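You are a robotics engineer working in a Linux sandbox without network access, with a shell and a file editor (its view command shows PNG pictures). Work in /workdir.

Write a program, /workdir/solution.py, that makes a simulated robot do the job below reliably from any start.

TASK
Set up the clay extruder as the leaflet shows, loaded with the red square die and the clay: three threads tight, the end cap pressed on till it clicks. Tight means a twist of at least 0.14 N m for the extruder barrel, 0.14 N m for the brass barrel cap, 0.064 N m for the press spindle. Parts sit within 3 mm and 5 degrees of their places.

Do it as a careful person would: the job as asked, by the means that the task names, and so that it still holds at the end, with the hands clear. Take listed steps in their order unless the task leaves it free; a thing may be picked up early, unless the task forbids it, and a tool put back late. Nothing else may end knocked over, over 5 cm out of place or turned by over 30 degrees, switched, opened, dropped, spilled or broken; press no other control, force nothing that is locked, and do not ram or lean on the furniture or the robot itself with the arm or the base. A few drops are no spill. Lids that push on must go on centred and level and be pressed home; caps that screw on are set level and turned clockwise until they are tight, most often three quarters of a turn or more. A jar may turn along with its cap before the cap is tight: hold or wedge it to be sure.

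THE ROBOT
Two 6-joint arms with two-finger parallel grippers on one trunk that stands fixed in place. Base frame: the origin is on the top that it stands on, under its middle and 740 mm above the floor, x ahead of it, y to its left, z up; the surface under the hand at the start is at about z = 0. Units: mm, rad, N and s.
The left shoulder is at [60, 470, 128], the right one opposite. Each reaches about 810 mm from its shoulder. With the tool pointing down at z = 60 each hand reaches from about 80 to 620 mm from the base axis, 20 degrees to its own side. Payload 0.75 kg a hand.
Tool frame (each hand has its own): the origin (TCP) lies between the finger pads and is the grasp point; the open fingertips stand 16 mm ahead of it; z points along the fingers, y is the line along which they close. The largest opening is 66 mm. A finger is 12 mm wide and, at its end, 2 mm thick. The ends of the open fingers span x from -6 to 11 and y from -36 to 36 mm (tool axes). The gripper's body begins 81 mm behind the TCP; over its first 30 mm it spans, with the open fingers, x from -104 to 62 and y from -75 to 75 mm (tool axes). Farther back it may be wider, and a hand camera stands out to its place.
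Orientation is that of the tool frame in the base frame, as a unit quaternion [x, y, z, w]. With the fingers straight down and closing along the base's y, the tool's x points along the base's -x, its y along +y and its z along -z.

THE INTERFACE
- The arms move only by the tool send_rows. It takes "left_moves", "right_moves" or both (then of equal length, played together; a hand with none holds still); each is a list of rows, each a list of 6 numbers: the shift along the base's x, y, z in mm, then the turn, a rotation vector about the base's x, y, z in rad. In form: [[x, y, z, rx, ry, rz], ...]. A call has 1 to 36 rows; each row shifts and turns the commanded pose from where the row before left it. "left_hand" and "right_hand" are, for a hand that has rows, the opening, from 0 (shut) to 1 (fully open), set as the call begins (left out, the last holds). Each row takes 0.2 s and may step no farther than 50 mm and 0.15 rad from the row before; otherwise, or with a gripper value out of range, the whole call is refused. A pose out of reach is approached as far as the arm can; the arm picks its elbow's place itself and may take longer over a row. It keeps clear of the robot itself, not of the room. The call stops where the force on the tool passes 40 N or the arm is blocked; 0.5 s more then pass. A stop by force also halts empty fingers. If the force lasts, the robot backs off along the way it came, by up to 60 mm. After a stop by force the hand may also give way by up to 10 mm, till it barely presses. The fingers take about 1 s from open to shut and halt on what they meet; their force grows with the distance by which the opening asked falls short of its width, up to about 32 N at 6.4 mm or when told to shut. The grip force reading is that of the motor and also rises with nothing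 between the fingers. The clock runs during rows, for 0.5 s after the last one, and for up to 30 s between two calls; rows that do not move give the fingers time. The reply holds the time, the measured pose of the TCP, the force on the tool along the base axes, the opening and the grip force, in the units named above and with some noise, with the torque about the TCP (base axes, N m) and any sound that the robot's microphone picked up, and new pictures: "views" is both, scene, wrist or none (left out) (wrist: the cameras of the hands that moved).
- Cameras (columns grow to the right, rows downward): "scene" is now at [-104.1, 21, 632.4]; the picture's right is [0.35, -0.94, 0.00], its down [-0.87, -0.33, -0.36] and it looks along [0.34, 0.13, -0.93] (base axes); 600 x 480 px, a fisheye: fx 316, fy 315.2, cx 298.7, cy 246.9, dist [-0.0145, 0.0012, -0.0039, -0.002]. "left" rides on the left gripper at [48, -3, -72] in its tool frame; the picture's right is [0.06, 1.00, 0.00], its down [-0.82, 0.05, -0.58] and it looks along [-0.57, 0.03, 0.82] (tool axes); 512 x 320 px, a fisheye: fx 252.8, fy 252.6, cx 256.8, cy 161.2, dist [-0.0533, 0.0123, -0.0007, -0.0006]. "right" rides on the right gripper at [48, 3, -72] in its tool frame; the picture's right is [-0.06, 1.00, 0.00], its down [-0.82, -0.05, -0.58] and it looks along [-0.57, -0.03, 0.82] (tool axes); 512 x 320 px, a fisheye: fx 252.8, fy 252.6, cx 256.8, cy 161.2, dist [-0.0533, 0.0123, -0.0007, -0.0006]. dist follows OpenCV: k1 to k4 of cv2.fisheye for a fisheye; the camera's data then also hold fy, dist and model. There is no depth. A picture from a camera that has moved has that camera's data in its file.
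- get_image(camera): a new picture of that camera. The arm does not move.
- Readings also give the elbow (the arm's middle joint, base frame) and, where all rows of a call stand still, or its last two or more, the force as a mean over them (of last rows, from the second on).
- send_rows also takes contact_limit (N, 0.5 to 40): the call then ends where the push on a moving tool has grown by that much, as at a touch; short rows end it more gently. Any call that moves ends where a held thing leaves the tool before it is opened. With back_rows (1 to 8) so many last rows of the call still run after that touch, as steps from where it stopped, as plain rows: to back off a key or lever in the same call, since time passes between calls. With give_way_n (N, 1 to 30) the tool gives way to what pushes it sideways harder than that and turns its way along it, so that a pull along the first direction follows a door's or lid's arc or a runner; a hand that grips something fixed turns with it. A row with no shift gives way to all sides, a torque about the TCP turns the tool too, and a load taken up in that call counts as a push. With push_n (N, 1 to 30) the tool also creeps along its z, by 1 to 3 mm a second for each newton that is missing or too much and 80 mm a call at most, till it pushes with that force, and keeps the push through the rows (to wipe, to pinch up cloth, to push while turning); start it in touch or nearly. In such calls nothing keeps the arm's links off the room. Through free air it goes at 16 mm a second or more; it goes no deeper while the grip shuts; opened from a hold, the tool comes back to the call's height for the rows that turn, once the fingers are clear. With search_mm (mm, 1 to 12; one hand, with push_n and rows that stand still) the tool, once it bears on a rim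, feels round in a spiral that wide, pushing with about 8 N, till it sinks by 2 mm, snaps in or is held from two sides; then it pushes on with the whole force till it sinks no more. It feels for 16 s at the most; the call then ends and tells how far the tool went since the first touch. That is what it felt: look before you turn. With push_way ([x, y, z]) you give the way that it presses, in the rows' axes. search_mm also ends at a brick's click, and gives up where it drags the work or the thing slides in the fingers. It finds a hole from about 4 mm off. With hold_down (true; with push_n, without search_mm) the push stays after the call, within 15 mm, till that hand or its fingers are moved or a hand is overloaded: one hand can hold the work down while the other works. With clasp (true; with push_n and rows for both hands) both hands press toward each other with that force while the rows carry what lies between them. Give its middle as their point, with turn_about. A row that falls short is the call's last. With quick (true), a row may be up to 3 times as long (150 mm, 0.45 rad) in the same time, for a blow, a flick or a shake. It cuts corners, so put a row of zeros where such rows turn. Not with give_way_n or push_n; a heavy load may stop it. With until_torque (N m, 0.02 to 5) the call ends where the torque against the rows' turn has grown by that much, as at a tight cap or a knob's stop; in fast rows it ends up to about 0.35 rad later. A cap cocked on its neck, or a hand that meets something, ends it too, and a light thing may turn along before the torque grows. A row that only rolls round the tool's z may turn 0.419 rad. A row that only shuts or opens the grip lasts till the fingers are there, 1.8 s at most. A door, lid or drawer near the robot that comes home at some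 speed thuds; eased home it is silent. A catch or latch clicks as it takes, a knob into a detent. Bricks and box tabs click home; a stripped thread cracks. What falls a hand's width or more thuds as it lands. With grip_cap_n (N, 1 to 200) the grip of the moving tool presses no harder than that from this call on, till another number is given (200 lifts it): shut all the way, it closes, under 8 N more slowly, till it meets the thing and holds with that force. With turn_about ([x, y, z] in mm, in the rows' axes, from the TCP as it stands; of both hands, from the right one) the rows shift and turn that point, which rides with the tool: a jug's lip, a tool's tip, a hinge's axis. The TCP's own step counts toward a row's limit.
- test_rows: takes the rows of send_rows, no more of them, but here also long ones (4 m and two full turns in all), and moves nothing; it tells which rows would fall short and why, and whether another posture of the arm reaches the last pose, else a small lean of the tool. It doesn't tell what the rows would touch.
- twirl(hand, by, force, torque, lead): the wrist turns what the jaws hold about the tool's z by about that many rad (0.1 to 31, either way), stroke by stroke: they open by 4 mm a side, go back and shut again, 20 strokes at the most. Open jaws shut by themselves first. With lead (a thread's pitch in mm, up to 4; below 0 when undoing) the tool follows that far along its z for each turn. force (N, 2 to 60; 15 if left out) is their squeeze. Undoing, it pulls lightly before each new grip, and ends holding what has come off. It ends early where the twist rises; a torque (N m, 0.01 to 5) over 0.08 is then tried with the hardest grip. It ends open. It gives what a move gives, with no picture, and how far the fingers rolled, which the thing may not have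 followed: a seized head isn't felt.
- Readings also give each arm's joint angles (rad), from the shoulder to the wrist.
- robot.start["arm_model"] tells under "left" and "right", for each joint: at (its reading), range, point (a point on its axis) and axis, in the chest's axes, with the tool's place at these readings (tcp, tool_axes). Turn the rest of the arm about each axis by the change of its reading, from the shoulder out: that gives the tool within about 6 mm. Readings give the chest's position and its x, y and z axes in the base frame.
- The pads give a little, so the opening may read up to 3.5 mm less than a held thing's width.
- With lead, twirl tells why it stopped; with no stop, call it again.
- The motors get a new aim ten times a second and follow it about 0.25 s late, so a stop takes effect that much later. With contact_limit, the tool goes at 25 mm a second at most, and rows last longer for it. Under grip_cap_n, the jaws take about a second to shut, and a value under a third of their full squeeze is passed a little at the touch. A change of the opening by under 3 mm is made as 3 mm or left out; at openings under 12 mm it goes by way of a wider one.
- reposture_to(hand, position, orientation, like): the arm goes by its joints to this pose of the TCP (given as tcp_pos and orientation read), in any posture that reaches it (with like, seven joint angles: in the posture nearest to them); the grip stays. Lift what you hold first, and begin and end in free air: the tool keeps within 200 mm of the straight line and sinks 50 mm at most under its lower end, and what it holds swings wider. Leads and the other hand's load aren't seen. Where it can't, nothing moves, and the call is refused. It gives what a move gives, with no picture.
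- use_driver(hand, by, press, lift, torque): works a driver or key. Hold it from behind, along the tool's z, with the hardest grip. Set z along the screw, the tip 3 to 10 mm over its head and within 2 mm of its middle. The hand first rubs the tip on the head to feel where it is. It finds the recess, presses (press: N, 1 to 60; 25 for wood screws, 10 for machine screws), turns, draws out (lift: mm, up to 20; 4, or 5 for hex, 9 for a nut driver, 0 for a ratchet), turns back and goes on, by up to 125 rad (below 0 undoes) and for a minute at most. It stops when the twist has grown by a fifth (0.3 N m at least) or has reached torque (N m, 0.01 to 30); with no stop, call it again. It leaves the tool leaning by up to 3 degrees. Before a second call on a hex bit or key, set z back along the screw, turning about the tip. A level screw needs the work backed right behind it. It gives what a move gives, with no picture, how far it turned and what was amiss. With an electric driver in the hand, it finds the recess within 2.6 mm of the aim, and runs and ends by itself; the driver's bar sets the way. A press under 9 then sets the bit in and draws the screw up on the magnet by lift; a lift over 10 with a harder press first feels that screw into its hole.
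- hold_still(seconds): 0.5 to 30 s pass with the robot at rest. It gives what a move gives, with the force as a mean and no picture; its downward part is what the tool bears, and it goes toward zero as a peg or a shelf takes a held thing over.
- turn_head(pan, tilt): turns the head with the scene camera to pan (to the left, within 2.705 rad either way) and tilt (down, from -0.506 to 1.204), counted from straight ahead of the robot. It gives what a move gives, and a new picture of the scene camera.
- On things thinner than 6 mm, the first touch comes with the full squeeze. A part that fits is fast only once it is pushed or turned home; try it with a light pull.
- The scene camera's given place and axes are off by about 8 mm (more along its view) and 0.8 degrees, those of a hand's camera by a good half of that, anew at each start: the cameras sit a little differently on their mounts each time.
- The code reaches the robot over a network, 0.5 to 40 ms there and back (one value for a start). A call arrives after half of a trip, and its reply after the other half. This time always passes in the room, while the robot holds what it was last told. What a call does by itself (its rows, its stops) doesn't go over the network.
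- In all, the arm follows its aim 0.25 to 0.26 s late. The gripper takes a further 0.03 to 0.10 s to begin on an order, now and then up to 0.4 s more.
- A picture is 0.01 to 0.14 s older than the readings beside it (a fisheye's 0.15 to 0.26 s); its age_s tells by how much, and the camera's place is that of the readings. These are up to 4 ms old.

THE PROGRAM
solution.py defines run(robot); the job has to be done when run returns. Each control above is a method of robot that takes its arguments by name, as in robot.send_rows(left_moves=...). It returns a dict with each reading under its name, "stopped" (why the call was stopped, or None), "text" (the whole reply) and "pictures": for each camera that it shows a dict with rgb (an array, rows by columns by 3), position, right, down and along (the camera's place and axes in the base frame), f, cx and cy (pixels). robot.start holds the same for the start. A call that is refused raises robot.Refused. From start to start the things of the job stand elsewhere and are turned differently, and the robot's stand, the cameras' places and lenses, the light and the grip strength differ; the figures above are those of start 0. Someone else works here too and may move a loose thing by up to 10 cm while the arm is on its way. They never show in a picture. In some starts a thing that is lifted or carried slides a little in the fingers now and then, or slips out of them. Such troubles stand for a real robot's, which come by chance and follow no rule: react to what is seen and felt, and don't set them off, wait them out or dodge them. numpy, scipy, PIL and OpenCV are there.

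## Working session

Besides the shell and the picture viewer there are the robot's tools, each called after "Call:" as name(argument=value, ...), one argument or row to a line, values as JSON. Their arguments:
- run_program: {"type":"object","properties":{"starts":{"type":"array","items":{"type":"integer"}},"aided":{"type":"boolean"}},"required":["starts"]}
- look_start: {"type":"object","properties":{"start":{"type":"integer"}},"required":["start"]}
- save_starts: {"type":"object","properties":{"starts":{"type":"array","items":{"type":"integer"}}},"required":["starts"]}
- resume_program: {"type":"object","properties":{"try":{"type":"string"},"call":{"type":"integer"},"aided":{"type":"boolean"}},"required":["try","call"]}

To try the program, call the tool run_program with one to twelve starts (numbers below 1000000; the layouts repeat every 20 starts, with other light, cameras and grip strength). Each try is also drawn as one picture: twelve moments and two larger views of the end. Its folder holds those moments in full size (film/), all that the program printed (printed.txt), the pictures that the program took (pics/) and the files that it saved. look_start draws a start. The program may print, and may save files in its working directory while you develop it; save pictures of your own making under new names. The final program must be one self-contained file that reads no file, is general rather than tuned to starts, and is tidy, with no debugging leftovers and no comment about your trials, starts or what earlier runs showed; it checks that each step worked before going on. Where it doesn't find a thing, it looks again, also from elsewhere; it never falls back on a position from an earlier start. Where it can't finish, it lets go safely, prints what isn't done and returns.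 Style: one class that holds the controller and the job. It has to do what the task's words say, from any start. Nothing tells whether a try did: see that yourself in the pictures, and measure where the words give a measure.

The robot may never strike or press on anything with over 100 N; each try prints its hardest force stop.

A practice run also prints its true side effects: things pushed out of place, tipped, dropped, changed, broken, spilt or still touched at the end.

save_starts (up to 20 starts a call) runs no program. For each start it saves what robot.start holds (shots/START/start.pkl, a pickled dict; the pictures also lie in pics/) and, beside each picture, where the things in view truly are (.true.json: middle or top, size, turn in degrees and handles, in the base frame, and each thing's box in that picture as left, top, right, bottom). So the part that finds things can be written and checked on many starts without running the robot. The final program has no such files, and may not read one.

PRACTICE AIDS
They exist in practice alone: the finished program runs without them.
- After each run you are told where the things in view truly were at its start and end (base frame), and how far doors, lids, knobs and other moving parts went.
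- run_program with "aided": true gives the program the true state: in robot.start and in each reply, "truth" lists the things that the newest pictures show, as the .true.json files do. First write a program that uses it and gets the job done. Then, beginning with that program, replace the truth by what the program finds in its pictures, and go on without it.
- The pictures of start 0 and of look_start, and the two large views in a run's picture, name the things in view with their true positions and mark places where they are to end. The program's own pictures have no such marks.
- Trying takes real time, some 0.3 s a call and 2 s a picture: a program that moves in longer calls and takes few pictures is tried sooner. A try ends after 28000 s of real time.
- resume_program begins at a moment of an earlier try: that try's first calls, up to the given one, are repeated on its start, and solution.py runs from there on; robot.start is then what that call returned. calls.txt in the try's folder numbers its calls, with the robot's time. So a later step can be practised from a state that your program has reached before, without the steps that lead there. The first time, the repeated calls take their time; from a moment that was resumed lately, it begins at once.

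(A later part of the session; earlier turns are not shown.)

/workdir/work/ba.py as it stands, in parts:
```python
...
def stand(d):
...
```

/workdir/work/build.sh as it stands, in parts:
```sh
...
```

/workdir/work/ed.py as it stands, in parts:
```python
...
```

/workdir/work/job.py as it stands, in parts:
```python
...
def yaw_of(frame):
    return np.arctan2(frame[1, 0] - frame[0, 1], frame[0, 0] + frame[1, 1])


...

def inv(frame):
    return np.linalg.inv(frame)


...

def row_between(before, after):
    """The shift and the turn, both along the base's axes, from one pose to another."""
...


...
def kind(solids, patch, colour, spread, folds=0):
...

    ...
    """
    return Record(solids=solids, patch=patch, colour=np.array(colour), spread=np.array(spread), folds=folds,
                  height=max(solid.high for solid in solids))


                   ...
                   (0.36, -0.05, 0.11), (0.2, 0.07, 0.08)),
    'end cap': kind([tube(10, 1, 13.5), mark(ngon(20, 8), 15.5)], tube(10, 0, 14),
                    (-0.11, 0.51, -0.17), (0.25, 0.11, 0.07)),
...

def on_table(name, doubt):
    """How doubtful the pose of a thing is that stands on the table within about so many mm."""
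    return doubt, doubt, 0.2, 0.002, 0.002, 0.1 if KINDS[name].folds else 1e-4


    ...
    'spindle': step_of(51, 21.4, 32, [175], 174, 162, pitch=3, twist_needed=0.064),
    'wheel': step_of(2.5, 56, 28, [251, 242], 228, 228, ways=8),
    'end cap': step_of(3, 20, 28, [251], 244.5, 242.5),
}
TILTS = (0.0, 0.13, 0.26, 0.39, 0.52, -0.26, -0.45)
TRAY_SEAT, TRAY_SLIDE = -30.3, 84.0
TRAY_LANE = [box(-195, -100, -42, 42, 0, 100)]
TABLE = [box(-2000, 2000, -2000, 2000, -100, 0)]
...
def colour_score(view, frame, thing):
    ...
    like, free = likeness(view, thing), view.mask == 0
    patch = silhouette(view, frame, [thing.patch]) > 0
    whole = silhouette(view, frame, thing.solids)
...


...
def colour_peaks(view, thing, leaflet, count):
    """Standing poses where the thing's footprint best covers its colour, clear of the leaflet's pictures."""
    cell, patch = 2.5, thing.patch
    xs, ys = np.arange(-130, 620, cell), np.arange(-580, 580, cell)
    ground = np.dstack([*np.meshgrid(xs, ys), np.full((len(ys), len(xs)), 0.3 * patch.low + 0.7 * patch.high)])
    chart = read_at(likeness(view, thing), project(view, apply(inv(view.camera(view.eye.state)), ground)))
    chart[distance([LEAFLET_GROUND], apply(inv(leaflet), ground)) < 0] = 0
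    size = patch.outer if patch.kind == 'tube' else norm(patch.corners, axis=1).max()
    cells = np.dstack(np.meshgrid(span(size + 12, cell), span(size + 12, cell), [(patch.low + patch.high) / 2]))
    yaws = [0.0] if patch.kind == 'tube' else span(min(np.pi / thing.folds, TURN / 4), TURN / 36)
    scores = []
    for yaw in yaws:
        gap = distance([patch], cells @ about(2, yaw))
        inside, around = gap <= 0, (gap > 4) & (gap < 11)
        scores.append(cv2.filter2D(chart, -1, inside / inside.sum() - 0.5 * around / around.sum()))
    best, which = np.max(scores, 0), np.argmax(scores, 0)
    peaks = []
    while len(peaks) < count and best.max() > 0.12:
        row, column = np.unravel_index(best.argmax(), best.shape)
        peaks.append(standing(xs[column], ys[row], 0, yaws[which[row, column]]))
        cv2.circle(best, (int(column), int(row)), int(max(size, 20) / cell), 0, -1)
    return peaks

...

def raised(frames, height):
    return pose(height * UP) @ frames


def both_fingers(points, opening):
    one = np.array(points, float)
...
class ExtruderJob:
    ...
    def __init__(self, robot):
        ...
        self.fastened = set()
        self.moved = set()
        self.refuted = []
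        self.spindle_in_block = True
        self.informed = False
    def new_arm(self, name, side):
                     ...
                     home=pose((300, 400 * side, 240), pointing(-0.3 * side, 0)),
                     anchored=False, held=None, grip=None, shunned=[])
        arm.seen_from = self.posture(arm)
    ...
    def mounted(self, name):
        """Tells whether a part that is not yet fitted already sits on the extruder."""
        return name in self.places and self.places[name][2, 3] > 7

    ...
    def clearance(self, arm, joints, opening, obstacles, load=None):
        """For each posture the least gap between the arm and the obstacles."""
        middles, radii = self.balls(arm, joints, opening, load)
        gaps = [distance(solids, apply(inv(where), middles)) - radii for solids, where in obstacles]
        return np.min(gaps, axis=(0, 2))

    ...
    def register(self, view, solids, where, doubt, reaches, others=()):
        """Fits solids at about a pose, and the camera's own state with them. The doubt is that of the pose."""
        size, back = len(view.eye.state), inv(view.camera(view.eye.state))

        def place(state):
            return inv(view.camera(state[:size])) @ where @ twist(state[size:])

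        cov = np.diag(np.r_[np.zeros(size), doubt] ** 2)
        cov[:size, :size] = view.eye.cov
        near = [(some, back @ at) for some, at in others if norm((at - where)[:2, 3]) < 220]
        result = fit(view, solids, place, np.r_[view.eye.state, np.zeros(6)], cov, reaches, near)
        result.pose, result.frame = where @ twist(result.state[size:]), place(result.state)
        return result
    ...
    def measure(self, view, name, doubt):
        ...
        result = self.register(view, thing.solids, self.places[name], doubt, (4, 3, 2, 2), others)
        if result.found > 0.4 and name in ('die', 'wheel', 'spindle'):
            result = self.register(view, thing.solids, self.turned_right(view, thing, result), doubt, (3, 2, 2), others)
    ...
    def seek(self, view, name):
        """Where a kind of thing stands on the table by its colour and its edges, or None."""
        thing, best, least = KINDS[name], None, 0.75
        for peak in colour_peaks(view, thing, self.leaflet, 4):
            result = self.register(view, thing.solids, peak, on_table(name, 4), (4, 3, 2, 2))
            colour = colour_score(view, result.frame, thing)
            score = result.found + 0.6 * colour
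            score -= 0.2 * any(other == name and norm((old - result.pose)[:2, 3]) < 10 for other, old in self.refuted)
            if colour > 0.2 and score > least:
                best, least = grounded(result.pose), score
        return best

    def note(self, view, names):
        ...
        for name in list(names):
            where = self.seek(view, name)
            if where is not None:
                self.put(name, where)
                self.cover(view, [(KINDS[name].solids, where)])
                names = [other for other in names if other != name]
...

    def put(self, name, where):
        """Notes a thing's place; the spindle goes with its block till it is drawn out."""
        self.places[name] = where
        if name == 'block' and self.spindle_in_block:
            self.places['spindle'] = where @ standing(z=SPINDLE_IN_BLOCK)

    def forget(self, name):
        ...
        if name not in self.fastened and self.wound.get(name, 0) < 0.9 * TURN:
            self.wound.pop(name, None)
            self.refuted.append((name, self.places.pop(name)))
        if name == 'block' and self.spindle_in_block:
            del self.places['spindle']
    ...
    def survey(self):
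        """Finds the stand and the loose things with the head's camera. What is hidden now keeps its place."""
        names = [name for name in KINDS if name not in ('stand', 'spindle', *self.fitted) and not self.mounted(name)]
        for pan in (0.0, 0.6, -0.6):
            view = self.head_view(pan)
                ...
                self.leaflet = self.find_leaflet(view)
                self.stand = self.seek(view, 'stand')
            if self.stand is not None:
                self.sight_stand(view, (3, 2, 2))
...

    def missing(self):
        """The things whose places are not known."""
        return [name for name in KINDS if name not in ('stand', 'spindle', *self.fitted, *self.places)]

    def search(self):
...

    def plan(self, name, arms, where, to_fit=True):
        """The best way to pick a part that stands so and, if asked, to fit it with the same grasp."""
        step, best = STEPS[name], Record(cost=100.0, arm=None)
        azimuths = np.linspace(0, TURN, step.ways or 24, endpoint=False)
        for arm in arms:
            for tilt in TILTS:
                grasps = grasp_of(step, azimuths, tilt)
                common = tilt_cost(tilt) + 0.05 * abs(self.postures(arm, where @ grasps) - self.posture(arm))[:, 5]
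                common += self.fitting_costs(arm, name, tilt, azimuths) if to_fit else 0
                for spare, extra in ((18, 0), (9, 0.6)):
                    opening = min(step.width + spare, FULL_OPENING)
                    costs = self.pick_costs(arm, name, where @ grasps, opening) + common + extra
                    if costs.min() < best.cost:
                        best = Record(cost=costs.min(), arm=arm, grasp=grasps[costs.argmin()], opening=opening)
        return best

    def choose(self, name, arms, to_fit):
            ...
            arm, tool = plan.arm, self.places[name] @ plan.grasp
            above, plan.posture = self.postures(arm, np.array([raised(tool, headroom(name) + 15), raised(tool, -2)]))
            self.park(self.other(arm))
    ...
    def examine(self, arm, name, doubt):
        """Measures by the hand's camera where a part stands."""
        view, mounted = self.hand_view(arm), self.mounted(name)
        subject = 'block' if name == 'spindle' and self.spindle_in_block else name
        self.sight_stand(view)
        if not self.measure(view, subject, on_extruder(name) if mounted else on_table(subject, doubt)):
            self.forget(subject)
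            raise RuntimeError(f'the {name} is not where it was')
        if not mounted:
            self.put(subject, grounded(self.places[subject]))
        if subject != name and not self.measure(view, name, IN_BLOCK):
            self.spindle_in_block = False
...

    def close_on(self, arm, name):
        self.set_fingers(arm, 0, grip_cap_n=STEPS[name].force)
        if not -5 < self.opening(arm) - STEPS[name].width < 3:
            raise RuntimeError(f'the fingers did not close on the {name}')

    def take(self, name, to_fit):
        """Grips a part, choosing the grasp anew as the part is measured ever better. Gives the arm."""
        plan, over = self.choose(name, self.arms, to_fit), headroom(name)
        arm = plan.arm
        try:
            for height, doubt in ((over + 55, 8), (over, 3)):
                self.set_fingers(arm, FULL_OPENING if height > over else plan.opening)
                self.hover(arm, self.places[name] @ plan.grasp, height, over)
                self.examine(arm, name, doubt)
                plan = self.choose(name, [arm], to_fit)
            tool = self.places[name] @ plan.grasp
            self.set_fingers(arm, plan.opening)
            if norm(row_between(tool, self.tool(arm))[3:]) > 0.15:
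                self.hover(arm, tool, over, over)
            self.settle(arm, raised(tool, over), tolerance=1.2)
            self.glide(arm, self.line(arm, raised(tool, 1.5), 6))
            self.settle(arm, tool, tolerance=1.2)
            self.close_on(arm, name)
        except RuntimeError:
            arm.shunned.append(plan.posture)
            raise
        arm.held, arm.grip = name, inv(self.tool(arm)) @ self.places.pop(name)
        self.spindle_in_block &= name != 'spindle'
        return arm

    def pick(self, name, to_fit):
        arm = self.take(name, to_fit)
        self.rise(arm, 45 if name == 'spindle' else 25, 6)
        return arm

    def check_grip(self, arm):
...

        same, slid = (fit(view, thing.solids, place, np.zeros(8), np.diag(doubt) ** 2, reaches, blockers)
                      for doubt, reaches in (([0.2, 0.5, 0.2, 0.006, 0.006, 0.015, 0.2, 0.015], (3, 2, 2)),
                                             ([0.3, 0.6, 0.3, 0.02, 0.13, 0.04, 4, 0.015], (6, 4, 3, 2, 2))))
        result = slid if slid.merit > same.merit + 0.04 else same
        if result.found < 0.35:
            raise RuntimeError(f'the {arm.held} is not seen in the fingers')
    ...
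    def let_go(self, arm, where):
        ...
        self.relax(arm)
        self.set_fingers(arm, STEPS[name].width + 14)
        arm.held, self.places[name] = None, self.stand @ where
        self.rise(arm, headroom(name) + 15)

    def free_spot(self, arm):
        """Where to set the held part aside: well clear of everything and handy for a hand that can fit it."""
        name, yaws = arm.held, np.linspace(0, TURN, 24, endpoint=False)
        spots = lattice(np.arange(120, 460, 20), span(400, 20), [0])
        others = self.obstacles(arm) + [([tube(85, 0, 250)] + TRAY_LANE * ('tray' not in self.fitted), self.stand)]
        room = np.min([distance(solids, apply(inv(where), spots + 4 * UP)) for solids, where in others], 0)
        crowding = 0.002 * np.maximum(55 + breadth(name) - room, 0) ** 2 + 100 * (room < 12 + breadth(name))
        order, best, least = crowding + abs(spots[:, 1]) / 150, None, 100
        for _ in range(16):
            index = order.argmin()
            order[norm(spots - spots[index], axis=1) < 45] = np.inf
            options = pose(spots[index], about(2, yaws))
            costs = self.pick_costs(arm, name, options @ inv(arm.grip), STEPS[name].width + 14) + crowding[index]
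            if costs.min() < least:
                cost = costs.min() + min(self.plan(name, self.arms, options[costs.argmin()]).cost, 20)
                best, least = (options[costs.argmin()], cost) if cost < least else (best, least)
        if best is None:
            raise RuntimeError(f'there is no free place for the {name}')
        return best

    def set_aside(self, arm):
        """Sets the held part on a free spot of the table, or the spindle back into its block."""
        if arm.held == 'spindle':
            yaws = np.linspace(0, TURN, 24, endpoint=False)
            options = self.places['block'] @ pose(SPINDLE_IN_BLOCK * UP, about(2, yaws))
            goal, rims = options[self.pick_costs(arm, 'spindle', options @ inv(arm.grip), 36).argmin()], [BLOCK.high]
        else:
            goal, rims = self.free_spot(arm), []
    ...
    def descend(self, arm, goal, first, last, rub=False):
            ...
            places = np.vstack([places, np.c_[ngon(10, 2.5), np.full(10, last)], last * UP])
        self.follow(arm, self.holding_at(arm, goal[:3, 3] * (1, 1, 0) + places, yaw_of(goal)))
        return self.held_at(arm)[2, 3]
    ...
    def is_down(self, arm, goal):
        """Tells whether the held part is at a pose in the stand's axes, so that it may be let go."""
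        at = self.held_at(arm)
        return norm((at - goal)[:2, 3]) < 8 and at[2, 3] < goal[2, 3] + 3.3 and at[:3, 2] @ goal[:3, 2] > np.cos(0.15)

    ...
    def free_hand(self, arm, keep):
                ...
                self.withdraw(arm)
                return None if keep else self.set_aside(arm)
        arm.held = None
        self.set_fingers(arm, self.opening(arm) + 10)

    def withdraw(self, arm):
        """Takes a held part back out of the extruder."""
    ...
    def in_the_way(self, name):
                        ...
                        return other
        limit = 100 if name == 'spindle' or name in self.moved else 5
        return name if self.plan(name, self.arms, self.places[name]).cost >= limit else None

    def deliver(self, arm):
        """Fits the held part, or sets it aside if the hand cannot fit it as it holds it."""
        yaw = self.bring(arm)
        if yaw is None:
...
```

View /workdir/work/a.png

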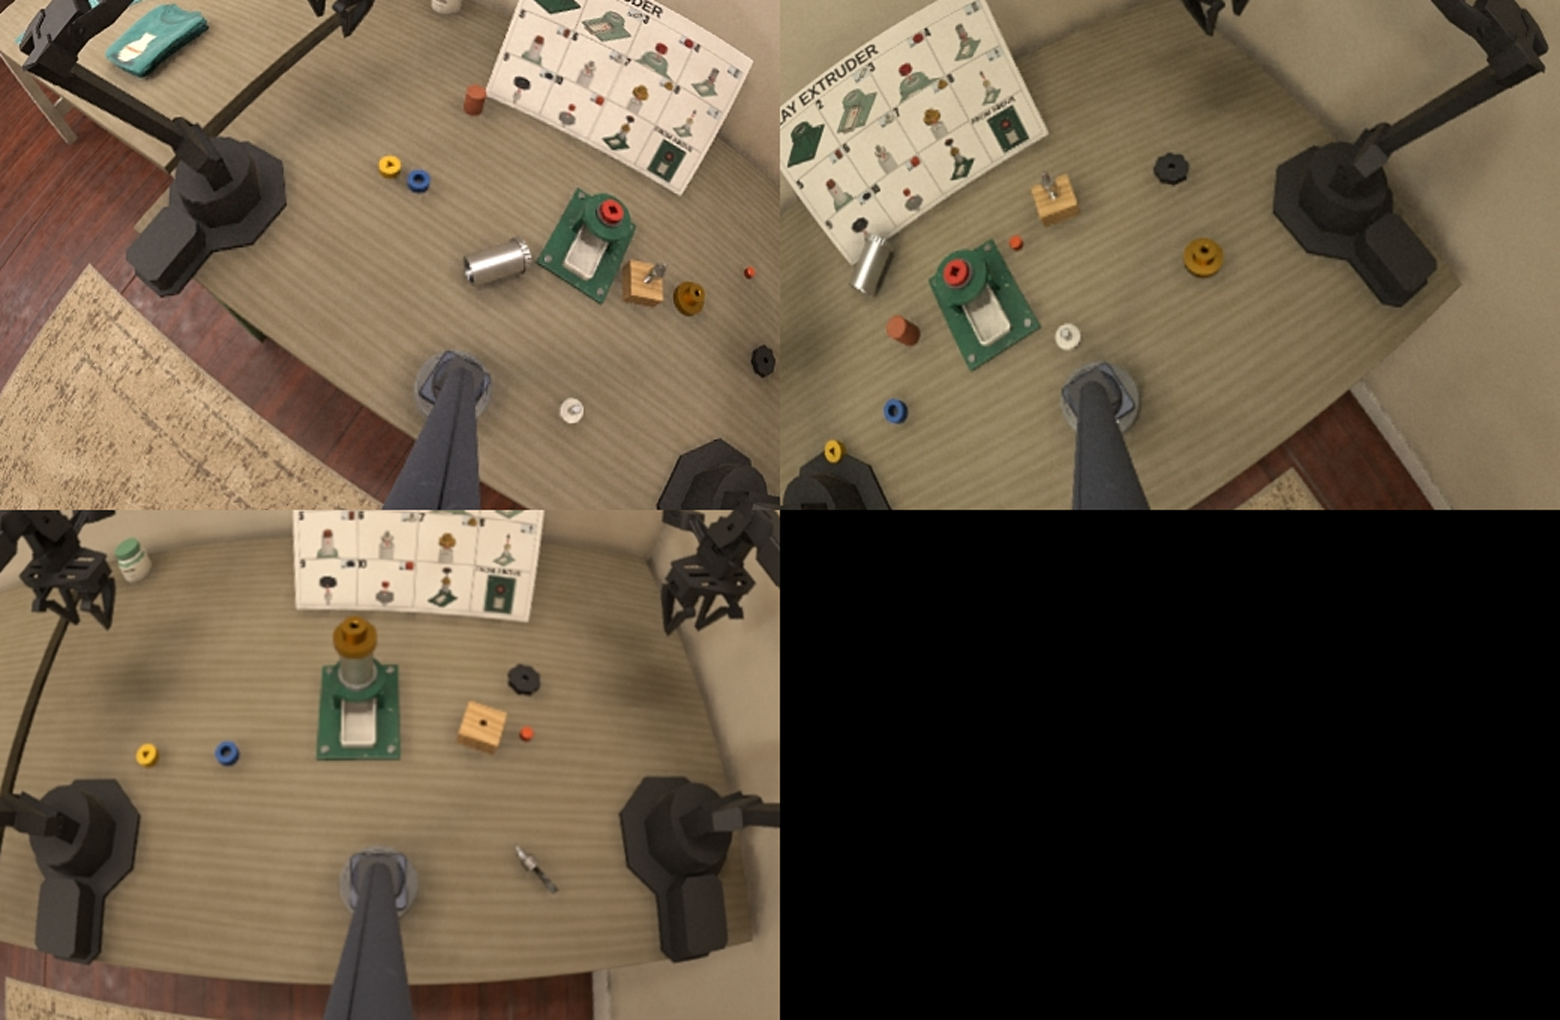

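```bash
cd /workdir/work; rm -rf src_old4; cp -r src src_old4; cat > e1.py <<'EOF'
from ed import rep
# geometry
rep('''    return np.arctan2(frame[1, 0] - frame[0, 1], frame[0, 0] + frame[1, 1])
''','''    return np.arctan2(-frame[0, 1], frame[1, 1])


def tip_of(frame):
    return np.arccos(np.clip(frame[2, 2], -1, 1))


def upright(frame):
    return tip_of(frame) < 1
''',1)
rep('''def raised(frames, height):
    return pose(height * UP) @ frames


''','',1)
rep('''def inv(frame):''','''def raised(frames, height):
    return pose(height * UP) @ frames


def inv(frame):''',1)
# things
rep('''    return Record(solids=solids, patch=patch, colour=np.array(colour), spread=np.array(spread), folds=folds,
                  height=max(solid.high for solid in solids))
''','''    yaws = [0.0] if patch.kind == 'tube' else span(min(np.pi / folds, TURN / 4), TURN / 36)
    return Record(solids=solids, patch=[patch], colour=colour, spread=spread, folds=folds, rest=pose(),
                  height=max(solid.high for solid in solids), level=0.3 * patch.low + 0.7 * patch.high,
                  yaws=yaws, flips=[0.0])
''',1)
rep('''def on_table(name, doubt):
    """How doubtful the pose of a thing is that stands on the table within about so many mm."""
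    return doubt''','''def fall_of(leans, height, width):
    """How a part may lie once it has fallen, and how it is turned back.

    leans gives for each angle (degrees) by which it may lie tipped the angle at which the hand lets it go again.
    Meanwhile it is gripped at this height of its axis, where it is so wide.
    """
    return Record(leans={np.radians(tip): np.radians(lean) for tip, lean in leans.items()}, height=height, width=width)


FALLS = {
    'die': fall_of({90: 40}, 9, 36),
    'barrel': fall_of({93.3: 17, 180: 105}, 52, 46.3),
    'clay': fall_of({90: 14}, 33, 35),
    'piston': fall_of({120: 46}, 6, 36.2),
    'cap': fall_of({121: 48, 180: 125}, 8, 57.6),
    'spindle': fall_of({84: 0}, 58, 21.4),
    'end cap': fall_of({90: 33, 180: 115}, 7.5, 20),
}
BARE_METAL = {'colour': (0.0, -0.05, 0.12), 'spread': (1.0, 0.06, 0.045)}


def tipped(name, tip):
    """A part's pose when it is tipped so far and touches the table, with its middle over the origin."""
    turned = pose(turn=about(1, tip)) @ standing(z=-KINDS[name].height / 2)
    return raised(turned, -apply(turned, outline(KINDS[name].solids, UP, 2)[0])[:, 2].min()) if tip else pose()


def fallen(name):
    """The kinds of thing that a part may be once it has fallen."""
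    for tip in FALLS[name].leans if name in FALLS else ():
        thing = Record(**{**vars(KINDS[name]), **(BARE_METAL if name in ('barrel', 'spindle') else {})})
        thing.patch, thing.rest = thing.solids, tipped(name, tip)
        thing.level = apply(thing.rest, thing.height / 2 * UP)[2]
        if tip < 3:
            thing.yaws, thing.flips = span(TURN / 4, TURN / 36), [0.0, np.pi]
        yield thing


def on_table(name, where, doubt):
    """How doubtful the pose of a thing is that is on the table within about so many mm of a pose."""
    if not upright(where):
        return doubt, doubt, 0.4, 0.002, 0.01, 0.1
    return doubt''',1)
rep("""'end cap': kind([tube(10, 1, 13.5), mark(ngon(20, 8), 15.5)], tube(10, 0, 14),""","""'end cap': kind([tube(10, 1, 13.5), mark(ngon(20, 8), 15.5), mark(ngon(12, 3.6), 1)], tube(10, 0, 14),""",1)
rep("""'wheel': step_of(2.5, 56""","""'wheel': step_of(3.5, 56""",1)
rep("""'end cap': step_of(3, 20""","""'end cap': step_of(4.2, 20""",1)
rep('''TILTS = (0.0, 0.13, 0.26, 0.39, 0.52, -0.26, -0.45)
''','''TILTS = (0.0, 0.13, 0.26, 0.39, 0.52, -0.26, -0.45)
RIGHTING_TILTS = (-0.55, -0.38, -0.2, 0.0, 0.3, 0.55, 0.75, 0.95)
''',1)
# vision
rep('''silhouette(view, frame, [thing.patch]) > 0''','''silhouette(view, frame, thing.patch) > 0''',1)
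rep('''    """Standing poses where the thing's footprint best covers its colour, clear of the leaflet's pictures."""
    cell, patch = 2.5, thing.patch
''','''    """Poses on the table where the thing's footprint best covers its colour, clear of the leaflet's pictures."""
    cell = 2.5
''',1)
rep('''np.full((len(ys), len(xs)), 0.3 * patch.low + 0.7 * patch.high)])''','''np.full((len(ys), len(xs)), thing.level)])''',1)
rep('''    size = patch.outer if patch.kind == 'tube' else norm(patch.corners, axis=1).max()
    cells = np.dstack(np.meshgrid(span(size + 12, cell), span(size + 12, cell), [(patch.low + patch.high) / 2]))
    yaws = [0.0] if patch.kind == 'tube' else span(min(np.pi / thing.folds, TURN / 4), TURN / 36)
    scores = []
    for yaw in yaws:
        gap = distance([patch], cells @ about(2, yaw))
        inside, around = gap <= 0, (gap > 4) & (gap < 11)
''','''    size = norm(apply(thing.rest, outline(thing.patch, UP, 4)[0])[:, :2], axis=1).max()
    cells = np.dstack(np.meshgrid(span(size + 12, cell), span(size + 12, cell), [thing.level]))
    scores = []
    for yaw in thing.yaws:
        gap = distance(thing.patch, apply(inv(standing(yaw=yaw) @ thing.rest), cells))
        inside, around = gap < 0.01, (gap > 4) & (gap < 11)
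''',1)
rep('''    while len(peaks) < count and best.max() > 0.12:
        row, column = np.unravel_index(best.argmax(), best.shape)
        peaks.append(standing(xs[column], ys[row], 0, yaws[which[row, column]]))
''','''    while len(peaks) < count and best.max() > 0.12:
        row, column = np.unravel_index(best.argmax(), best.shape)
        peaks += [standing(xs[column], ys[row], 0, thing.yaws[which[row, column]] + flip) @ thing.rest
                  for flip in thing.flips]
''',1)
# motion
rep('''        self.moved = set()
''','''        self.moved = set()
        self.upset = set()
''',1)
rep('''anchored=False, held=None, grip=None, shunned=[])''','''anchored=False, held=None, grip=None, lean=None, shunned=[])''',1)
rep('''        return name in self.places and self.places[name][2, 3] > 7''','''        return name in self.places and self.places[name][2, 3] > 7 and upright(self.places[name])''',1)
rep('''        """For each posture the least gap between the arm and the obstacles."""
        middles, radii = self.balls(arm, joints, opening, load)
        gaps = [distance(solids, apply(inv(where), middles)) - radii for solids, where in obstacles]
        return np.min(gaps, axis=(0, 2))''','''        """For each posture the least gap between the arm and the obstacles or, but for its fingertips, the table."""
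        middles, radii = self.balls(arm, joints, opening, load)
        gaps = [distance(solids, apply(inv(where), middles)) - radii for solids, where in obstacles]
        return np.min(gaps + [np.where(radii > 9, middles[..., 2] - radii, np.inf)], axis=(0, 2))''',1)
# seeing
rep('''        size, back = len(view.eye.state), inv(view.camera(view.eye.state))

        def place(state):
            return inv(view.camera(state[:size])) @ where @ twist(state[size:])
''','''        size, back = len(view.eye.state), inv(view.camera(view.eye.state))
        level = standing(*where[:3, 3], yaw_of(where))
        tip = inv(level) @ where

        def place(state):
            return inv(view.camera(state[:size])) @ level @ twist(state[size:]) @ tip
''',1)
rep('''result.pose, result.frame = where @ twist(result.state[size:]), place(result.state)''','''result.pose, result.frame = level @ twist(result.state[size:]) @ tip, place(result.state)''',1)
rep('''        if result.found > 0.4 and name in ('die', 'wheel', 'spindle'):''','''        if result.found > 0.4 and name in ('die', 'wheel', 'spindle') and upright(result.pose):''',1)
rep('''        """Where a kind of thing stands on the table by its colour and its edges, or None."""
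        thing, best, least = KINDS[name], None, 0.75
        for peak in colour_peaks(view, thing, self.leaflet, 4):
            result = self.register(view, thing.solids, peak, on_table(name, 4), (4, 3, 2, 2))
            colour = colour_score(view, result.frame, thing)
            score = result.found + 0.6 * colour
            score -= 0.2 * any(other == name and norm((old - result.pose)[:2, 3]) < 10 for other, old in self.refuted)
            if colour > 0.2 and score > least:
                best, least = grounded(result.pose), score
        return best
''','''        """Where a thing is on the table by its colour and its edges, or None. It may lie if it has been upset."""
        best, least = None, 0.75
        for thing in [KINDS[name]] * (name != 'spindle') + list(fallen(name)) * (name in self.upset):
            for peak in colour_peaks(view, thing, self.leaflet, 4):
                result = self.register(view, thing.solids, peak, on_table(name, peak, 4), (4, 3, 2, 2))
                colour = colour_score(view, result.frame, thing)
                score = result.found + 0.6 * colour
                score -= 0.2 * any(other == name and alike(old, result.pose) for other, old in self.refuted)
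                if colour > 0.2 and score > least:
                    best, least = result.pose, score
        return best
''',1)
rep('''def row_between(''','''def alike(one, other):
    """Tells whether two poses put a thing's axis in about the same place."""
    return norm((one - other)[:2, 3]) < 10 and one[:3, 2] @ other[:3, 2] > 0.9


def row_between(''',1)
rep('''        self.places[name] = where
        if name == 'block' and self.spindle_in_block:
            self.places['spindle'] = where @ standing(z=SPINDLE_IN_BLOCK)''','''        self.places[name] = grounded(where) if upright(where) else where
        if name == 'block' and self.spindle_in_block:
            self.places['spindle'] = raised(self.places[name], SPINDLE_IN_BLOCK)''',1)
rep('''        """Notes a thing's place; the spindle''','''        """Notes a thing's place on the table; the spindle''',1)
rep('''            self.wound.pop(name, None)
''','''            self.wound.pop(name, None)
            self.upset.add(name)
''',1)
rep('''        names = [name for name in KINDS if name not in ('stand', 'spindle', *self.fitted) and not self.mounted(name)]
''','''        names = self.loose()
''',1)
rep('''                self.stand = self.seek(view, 'stand')
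''','''                found = self.seek(view, 'stand')
                self.stand = None if found is None else grounded(found)
''',1)
rep('''    def missing(self):
        """The things whose places are not known."""
        return [name for name in KINDS if name not in ('stand', 'spindle', *self.fitted, *self.places)]
''','''    def loose(self):
        """The things that should be on the table by themselves."""
        others = ['stand', *self.fitted] + ['spindle'] * self.spindle_in_block
        return [name for name in KINDS if name not in others and not self.mounted(name)]

    def missing(self):
        return [name for name in self.loose() if name not in self.places]
''',1)
rep('''            where = self.seek(view, name)
            if where is not None:
                self.put(name, where)
''','''            where = self.seek(view, name)
            if where is not None:
                self.put(name, self.places[name] if self.still_there(name, where) else where)
''',1)
rep('''    def put(self, name, where):''','''    def still_there(self, name, where):
        """Tells whether a thing that may lie any way round is seen about where it is known to be."""
        middle = KINDS[name].height / 2 * UP
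        known = name in self.upset and name in self.places and name in FALLS
        return known and norm(apply(self.places[name], middle) - apply(where, middle)) < 12

    def put(self, name, where):''',1)
# handling
rep('''    def plan(self, name, arms, where, to_fit=True):
        """The best way to pick a part that stands so and, if asked, to fit it with the same grasp."""
        step, best = STEPS[name], Record(cost=100.0, arm=None)
        azimuths = np.linspace(0, TURN, step.ways or 24, endpoint=False)
        for arm in arms:
            for tilt in TILTS:
                grasps = grasp_of(step, azimuths, tilt)
                common = tilt_cost(tilt) + 0.05 * abs(self.postures(arm, where @ grasps) - self.posture(arm))[:, 5]
                common += self.fitting_costs(arm, name, tilt, azimuths) if to_fit else 0
                for spare, extra in ((18, 0), (9, 0.6)):
                    opening = min(step.width + spare, FULL_OPENING)
                    costs = self.pick_costs(arm, name, where @ grasps, opening) + common + extra
                    if costs.min() < best.cost:
                        best = Record(cost=costs.min(), arm=arm, grasp=grasps[costs.argmin()], opening=opening)
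        return best
''','''    def spots(self, arm, name, lean):
        """Poses (spots by turns) at which a part can be set aside, clear of everything, and what each spot costs."""
        turns = pose(turn=about(2, np.linspace(0, TURN, 24, endpoint=False))) @ tipped(name, lean)
        if name == 'spindle':
            return raised(self.places['block'] @ turns, SPINDLE_IN_BLOCK)[None], np.zeros(1)
        points = lattice(np.arange(120, 460, 20), span(400, 20), [0])
        extruder = [tube(85, 0, 250)] + TRAY_LANE * ('tray' not in self.fitted)
        others = self.obstacles(arm, (name,)) + [(extruder, self.stand)]
        room = np.min([distance(solids, apply(inv(where), points + 4 * UP)) for solids, where in others], 0)
        crowding = 0.002 * np.maximum(55 + breadth(name) - room, 0) ** 2 + 100 * (room < 12 + breadth(name))
        order, chosen = crowding + abs(points[:, 1]) / 150, []
        for _ in range(16):
            chosen.append(order.argmin())
            order[norm(points - points[chosen[-1]], axis=1) < 45] = np.inf
        return pose(points[chosen])[:, None] @ turns, crowding[chosen]

    def aside_costs(self, arm, name, spots, grasp, width):
        """What it costs to set a part that is held so at each of the poses that spots gives."""
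        places, crowding = spots
        costs = self.pick_costs(arm, name, places.reshape(-1, 4, 4) @ grasp, min(width + 14, FULL_OPENING))
        return costs.reshape(len(places), -1) + crowding[:, None]

    def standing_grasps(self, arm, name, to_fit):
        """Yields grasps of a standing part, a tilt at a time, with their costs and, if asked, those of fitting it."""
        azimuths = np.linspace(0, TURN, STEPS[name].ways or 24, endpoint=False)
        for tilt in TILTS:
            later = self.fitting_costs(arm, name, tilt, azimuths) if to_fit else 0
            yield grasp_of(STEPS[name], azimuths, tilt), tilt_cost(tilt) + later

    def righting_grasps(self, arm, name, where, lean):
        """Yields grasps of a fallen part from either end, a tilt at a time, with the costs of turning it back too."""
        fall, spots = FALLS[name], self.spots(arm, name, lean)
        for tilt in RIGHTING_TILTS:
            tools = pose(apply(where, fall.height * UP), pointing(yaw_of(where) + np.array([0, np.pi]), tilt))
            grasps = inv(where) @ tools @ pose(-PINCH - 2.5 * UP)
            later = [self.aside_costs(arm, name, spots, grasp, fall.width).min()
                     + (np.pi - tip_of(tipped(name, lean) @ grasp)) ** 2 for grasp in grasps]
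            yield grasps, tilt ** 2 + np.array(later)

    def plan(self, name, arms, where, to_fit=True):
        """The best way to pick a part. If it has fallen, the plan tells at what lean it is to be let go again."""
        best = Record(cost=100.0, arm=None, lean=None, width=STEPS[name].width, over=headroom(name))
        if not upright(where):
            leans = FALLS[name].leans
            best.lean = leans[min(leans, key=lambda tip: abs(tip - tip_of(where)))]
            best.width, best.over = FALLS[name].width, 45
        for arm in arms:
            for grasps, common in (self.standing_grasps(arm, name, to_fit) if upright(where) else
                                   self.righting_grasps(arm, name, where, best.lean)):
                common = common + 0.05 * abs(self.postures(arm, where @ grasps) - self.posture(arm))[:, 5]
                for spare, extra in ((18, 0), (9, 0.6)):
                    opening = min(best.width + spare, FULL_OPENING)
                    costs = self.pick_costs(arm, name, where @ grasps, opening) + common + extra
                    if costs.min() < best.cost:
                        best.cost, best.arm, best.grasp, best.opening = costs.min(), arm, grasps[costs.argmin()], opening
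        return best
''',1)
rep('''np.array([raised(tool, headroom(name) + 15), raised(tool, -2)])''','''np.array([raised(tool, plan.over + 15), raised(tool, -2)])''',1)
rep('''        """Measures by the hand's camera where a part stands."""
        view, mounted = self.hand_view(arm), self.mounted(name)
        subject = 'block' if name == 'spindle' and self.spindle_in_block else name
        self.sight_stand(view)
        if not self.measure(view, subject, on_extruder(name) if mounted else on_table(subject, doubt)):
            self.forget(subject)
            raise RuntimeError(f'the {name} is not where it was')
        if not mounted:
            self.put(subject, grounded(self.places[subject]))
''','''        """Measures by the hand's camera where a part is, and which way up if it has been upset."""
        view, mounted = self.hand_view(arm), self.mounted(name)
        subject = 'block' if name == 'spindle' and self.spindle_in_block else name
        self.sight_stand(view)
        if subject in self.upset and not mounted and doubt > 5:
            self.cover(view, self.things(skip=(name, subject)))
            where = self.seek(view, subject)
            self.put(subject, self.places[subject] if where is None else where)
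        doubt = on_extruder(name) if mounted else on_table(subject, self.places[subject], doubt)
        if not self.measure(view, subject, doubt):
            self.forget(subject)
            raise RuntimeError(f'the {name} is not where it was')
        if not mounted:
            self.put(subject, self.places[subject])
''',1)
rep('''    def close_on(self, arm, name):
        self.set_fingers(arm, 0, grip_cap_n=STEPS[name].force)
        if not -5 < self.opening(arm) - STEPS[name].width < 3:''','''    def close_on(self, arm, name, width):
        self.set_fingers(arm, 0, grip_cap_n=STEPS[name].force)
        if not -5 < self.opening(arm) - width < 3:''',1)
rep('''        self.close_on(arm, name)
        return yaw, stroke''','''        self.close_on(arm, name, step.width)
        return yaw, stroke''',1)
import re
p='src/70_handling.py'; s=open(p).read()
a=s.index('    def take(self'); b=s.index('    def pick(self')
s=s[:a]+'''    def take(self, name, to_fit):
        """Grips a part, choosing the grasp anew as the part is measured ever better. Gives the arm."""
        plan = self.choose(name, self.arms, to_fit)
        arm = plan.arm
        try:
            for height, doubt in ((55, 8), (0, 3)):
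                self.set_fingers(arm, FULL_OPENING if height else plan.opening)
                self.hover(arm, self.places[name] @ plan.grasp, plan.over + height, plan.over)
                self.examine(arm, name, doubt)
                plan = self.choose(name, [arm], to_fit)
            tool = self.places[name] @ plan.grasp
            self.set_fingers(arm, plan.opening)
            if norm(row_between(tool, self.tool(arm))[3:]) > 0.15:
                self.hover(arm, tool, plan.over, plan.over)
            self.settle(arm, raised(tool, plan.over), tolerance=1.2)
            self.glide(arm, self.line(arm, raised(tool, 1.5), 6))
            self.settle(arm, tool, tolerance=1.2 if plan.lean is None else 2)
            self.close_on(arm, name, plan.width)
        except RuntimeError:
            arm.shunned.append(plan.posture)
            raise
        uncentred = untwist(inv(self.tool(arm)) @ tool) * (1, 0, 1, 0, 1, 1)
        arm.held, arm.grip, arm.lean = name, twist(uncentred) @ inv(plan.grasp), plan.lean
        del self.places[name]
        self.upset -= {name} if plan.lean is None else set()
        self.spindle_in_block &= name != 'spindle'
        return arm

'''+s[b:]
a=s.index('    def free_spot(self')
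s=s[:a]+'''    def free_spot(self, arm):
        """Where to set the held part aside: well clear of everything and handy for a hand that can fit it."""
        name, best, least = arm.held, None, 100
        spots = self.spots(arm, name, arm.lean or 0)
        for places, costs in zip(spots[0], self.aside_costs(arm, name, spots, inv(arm.grip), self.opening(arm))):
            if costs.min() < least:
                place = places[costs.argmin()]
                cost = costs.min() + min(self.plan(name, self.arms, grounded(place)).cost, 20)
                best, least = (place, cost) if cost < least else (best, least)
        if best is None:
            raise RuntimeError(f'there is no free place for the {name}')
        return best

    def set_aside(self, arm):
        """Sets the held part on a free spot of the table, or the spindle back into its block."""
        name, goal = arm.held, inv(self.stand) @ self.free_spot(arm)
        rims = [BLOCK.high] * (name == 'spindle')
        self.carry(arm, raised(goal, rims[0] - goal[2, 3] + 10 if rims else 10))
        if rims:
            if not self.measure(self.check_grip(arm), 'block', on_table('block', self.places['block'], 4)):
                raise RuntimeError('the block is not where it was')
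            goal[:2, 3] = (inv(self.stand) @ self.places['block'])[:2, 3]
        if not self.lower(arm, goal, rims) and self.held_at(arm)[2, 3] > goal[2, 3] + 12:
            raise RuntimeError(f'the {name} does not go down')
        self.spindle_in_block |= name == 'spindle'
        self.let_go(arm, goal if rims else grounded(goal))
'''
open(p,'w').write(s)
rep('''        self.set_fingers(arm, STEPS[name].width + 14)
        arm.held, self.places[name] = None''','''        self.set_fingers(arm, max(self.opening(arm), STEPS[name].width) + 14)
        arm.held, self.places[name] = None''',1)
rep('''        same, slid = (fit(view, thing.solids, place, np.zeros(8), np.diag(doubt) ** 2, reaches, blockers)
                      for doubt, reaches in (([0.2, 0.5, 0.2, 0.006, 0.006, 0.015, 0.2, 0.015], (3, 2, 2)),
                                             ([0.3, 0.6, 0.3, 0.02, 0.13, 0.04, 4, 0.015], (6, 4, 3, 2, 2))))
        result = slid if slid.merit > same.merit + 0.04 else same
''','''        def guess(doubt, reaches):
            return fit(view, thing.solids, place, np.zeros(8), np.diag(doubt) ** 2, reaches, blockers)

        same = guess([0.2, 0.5, 0.2, 0.006, 0.006, 0.015, 0.2, 0.015], (3, 2, 2))
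        slid = guess([0.3, 0.6, 0.3, 0.02, 0.13, 0.04, 4, 0.015], (6, 4, 3, 2, 2))
        result = slid if slid.merit > same.merit + 0.04 else same
        if result.found < 0.5:
            knocked = guess([3, 1, 3, 0.03, 0.25, 0.06, 4, 0.015], (6, 4, 3, 2, 2))
            result = knocked if knocked.merit > result.merit + 0.1 else result
''',1)
# fitting
rep('''        self.follow(arm, self.holding_at(arm, goal[:3, 3] * (1, 1, 0) + places, yaw_of(goal)))''','''        self.follow(arm, self.postures(arm, self.stand @ pose(places - goal[2, 3] * UP) @ goal @ inv(arm.grip)))''',1)
rep('''        at = self.held_at(arm)
        return norm((at - goal)[:2, 3]) < 8 and at[2, 3]''','''        at, play = self.held_at(arm), 2 if arm.held == 'spindle' else 8
        return norm((at - goal)[:2, 3]) < play and at[2, 3]''',1)
# job
rep('''                return None if keep else self.set_aside(arm)
        arm.held = None
''','''                return None if keep else self.set_aside(arm)
            self.upset.add(name)
            self.spindle_in_block |= name == 'spindle'
        arm.held = None
''',1)
rep('''        yaw = self.bring(arm)
        if yaw is None:''','''        yaw = self.bring(arm) if arm.lean is None else None
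        if yaw is None:''',1)
rep('''        limit = 100 if name == 'spindle' or name in self.moved else 5
        return name if self.plan(name, self.arms, self.places[name]).cost >= limit else None''','''        limit = 100 if name == 'spindle' or name in self.moved else 5
        awkward = upright(self.places[name]) and self.plan(name, self.arms, self.places[name]).cost >= limit
        return name if awkward else None''',1)
EOF
python e1.py && ./build.sh && export OMP_NUM_THREADS=1 OPENBLAS_NUM_THREADS=1 && cat > t_right.py <<'EOF'
from off import *
import job
rng=np.random.default_rng(0)
job.JOINT_RANGE[:,3]=(-float(sys.argv[1]),float(sys.argv[1]))
for name in sys.argv[2].split(','):
  name=name.replace('_',' ')
  for tip in FALLS[name].leans:
    out=[]; t0=time.time()
    for k in range(int(sys.argv[3])):
        j=make([0,3,5,11,12,6,9,14][k%8]); j.leaflet=standing(650,0) if j.leaflet is None else j.leaflet
        for n in STEPS:
            w=j.places.pop(n)
            if n==name: break
            j.fitted[n]=standing(*resting(n)[:2,3],STEPS[n].seat)
        while True:
            p=j.stand[:3,3]+np.r_[rng.normal(0,1,2)*(100,150),0]-(50,0,0)
            if min(distance(s,apply(inv(w),p+4*UP)) for s,w in j.obstacles(j.arms[0]))>KINDS[name].height/2+10 and p[0]<480: break
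        w=standing(*p[:2],0,rng.uniform(0,TURN))@tipped(name,tip); j.places[name]=w
        pl=j.plan(name,j.arms,w)
        if pl.arm is None: out.append('--'); continue
        out.append('%.0f(%.0f>%.0f)'%(pl.cost,np.degrees(np.pi-tip_of(w@pl.grasp)),np.degrees(np.pi-tip_of(tipped(name,pl.lean)@pl.grasp))))
    print(name,round(np.degrees(tip)),' '.join(out),'%.0fs'%(time.time()-t0),flush=True)
EOF
(python t_right.py 1.3 barrel,spindle,clay 16 > s0.txt 2>&1 &); python t_right.py 2.2 barrel,spindle,clay 16 > s1.txt 2>&1; sleep 5; tail -8 s0.txt s1.txt
```

```text
tail: option used in invalid context -- 8
```

```bash
cd /workdir/work; ls -la s0.txt s1.txt job.py; wc -l job.py; tail -n 30 s0.txt; echo ----; tail -n 30 s1.txt; cat t_right.py
```

```text
-rw-r--r-- 1 agent agent 91296 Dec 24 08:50 job.py
-rw-r--r-- 1 agent agent   595 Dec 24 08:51 s0.txt
-rw-r--r-- 1 agent agent   601 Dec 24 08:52 s1.txt
1803 job.py
barrel 93 1(17>59) 1(32>45) 2(17>59) 1(17>59) 2(22>55) 1(32>45) 1(17>59) 1(32>45) 1(32>45) 1(32>45) 1(32>45) 2(32>45) 1(32>45) 2(32>45) 1(17>59) 2(32>45) 24s
barrel 180 1(32>43) 1(32>43) 3(22>53) 1(32>43) 2(32>43) 1(32>43) 1(32>43) 2(32>43) 1(32>43) 1(32>43) 1(32>43) 1(32>43) 2(32>43) 1(32>43) 1(32>43) 2(32>43) 28s
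spindle 84 3(17>67) 2(32>52) 2(32>52) 3(32>52) 2(32>52) 2(32>52) -- 4(17>67) 2(32>52) 5(17>67) 1(32>52) 2(32>52) 3(17>67) 2(32>52) 3(32>52) 2(32>52) 5s
clay 90 1(32>44) -- 1(32>44) -- -- 2(22>54) -- 4(43>33) 1(32>44) 1(32>44) 2(32>44) 2(43>33) 2(32>44) 3(22>54) -- 1(32>44) 28s
----
barrel 93 1(17>59) 1(32>45) 2(17>59) 1(17>59) 2(22>55) 1(32>45) 1(17>59) 1(32>45) 1(32>45) 1(32>45) 1(32>45) 2(32>45) 1(32>45) 2(32>45) 1(17>59) 2(32>45) 35s
barrel 180 1(32>43) 1(32>43) 3(22>53) 1(32>43) 2(32>43) 1(32>43) 1(32>43) 2(32>43) 1(32>43) 1(32>43) 1(32>43) 1(32>43) 2(32>43) 1(32>43) 1(32>43) 2(32>43) 40s
spindle 84 3(17>67) 2(32>52) 2(32>52) 3(32>52) 2(32>52) 2(32>52) 4(11>73) 4(17>67) 2(32>52) 5(17>67) 1(32>52) 2(32>52) 3(17>67) 2(32>52) 3(32>52) 2(32>52) 6s
clay 90 1(32>44) -- 1(32>44) -- -- 2(22>54) -- 4(43>33) 1(32>44) 1(32>44) 2(32>44) 2(43>33) 2(32>44) 3(22>54) -- 1(32>44) 38s
from off import *
import job
rng=np.random.default_rng(0)
job.JOINT_RANGE[:,3]=(-float(sys.argv[1]),float(sys.argv[1]))
for name in sys.argv[2].split(','):
  name=name.replace('_',' ')
  for tip in FALLS[name].leans:
    out=[]; t0=time.time()
    for k in range(int(sys.argv[3])):
        j=make([0,3,5,11,12,6,9,14][k%8]); j.leaflet=standing(650,0) if j.leaflet is None else j.leaflet
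        for n in STEPS:
            w=j.places.pop(n)
            if n==name: break
            j.fitted[n]=standing(*resting(n)[:2,3],STEPS[n].seat)
        while True:
            p=j.stand[:3,3]+np.r_[rng.normal(0,1,2)*(100,150),0]-(50,0,0)
            if min(distance(s,apply(inv(w),p+4*UP)) for s,w in j.obstacles(j.arms[0]))>KINDS[name].height/2+10 and p[0]<480: break
        w=standing(*p[:2],0,rng.uniform(0,TURN))@tipped(name,tip); j.places[name]=w
        pl=j.plan(name,j.arms,w)
        if pl.arm is None: out.append('--'); continue
        out.append('%.0f(%.0f>%.0f)'%(pl.cost,np.degrees(np.pi-tip_of(w@pl.grasp)),np.degrees(np.pi-tip_of(tipped(name,pl.lean)@pl.grasp))))
    print(name,round(np.degrees(tip)),' '.join(out),'%.0fs'%(time.time()-t0),flush=True)
```

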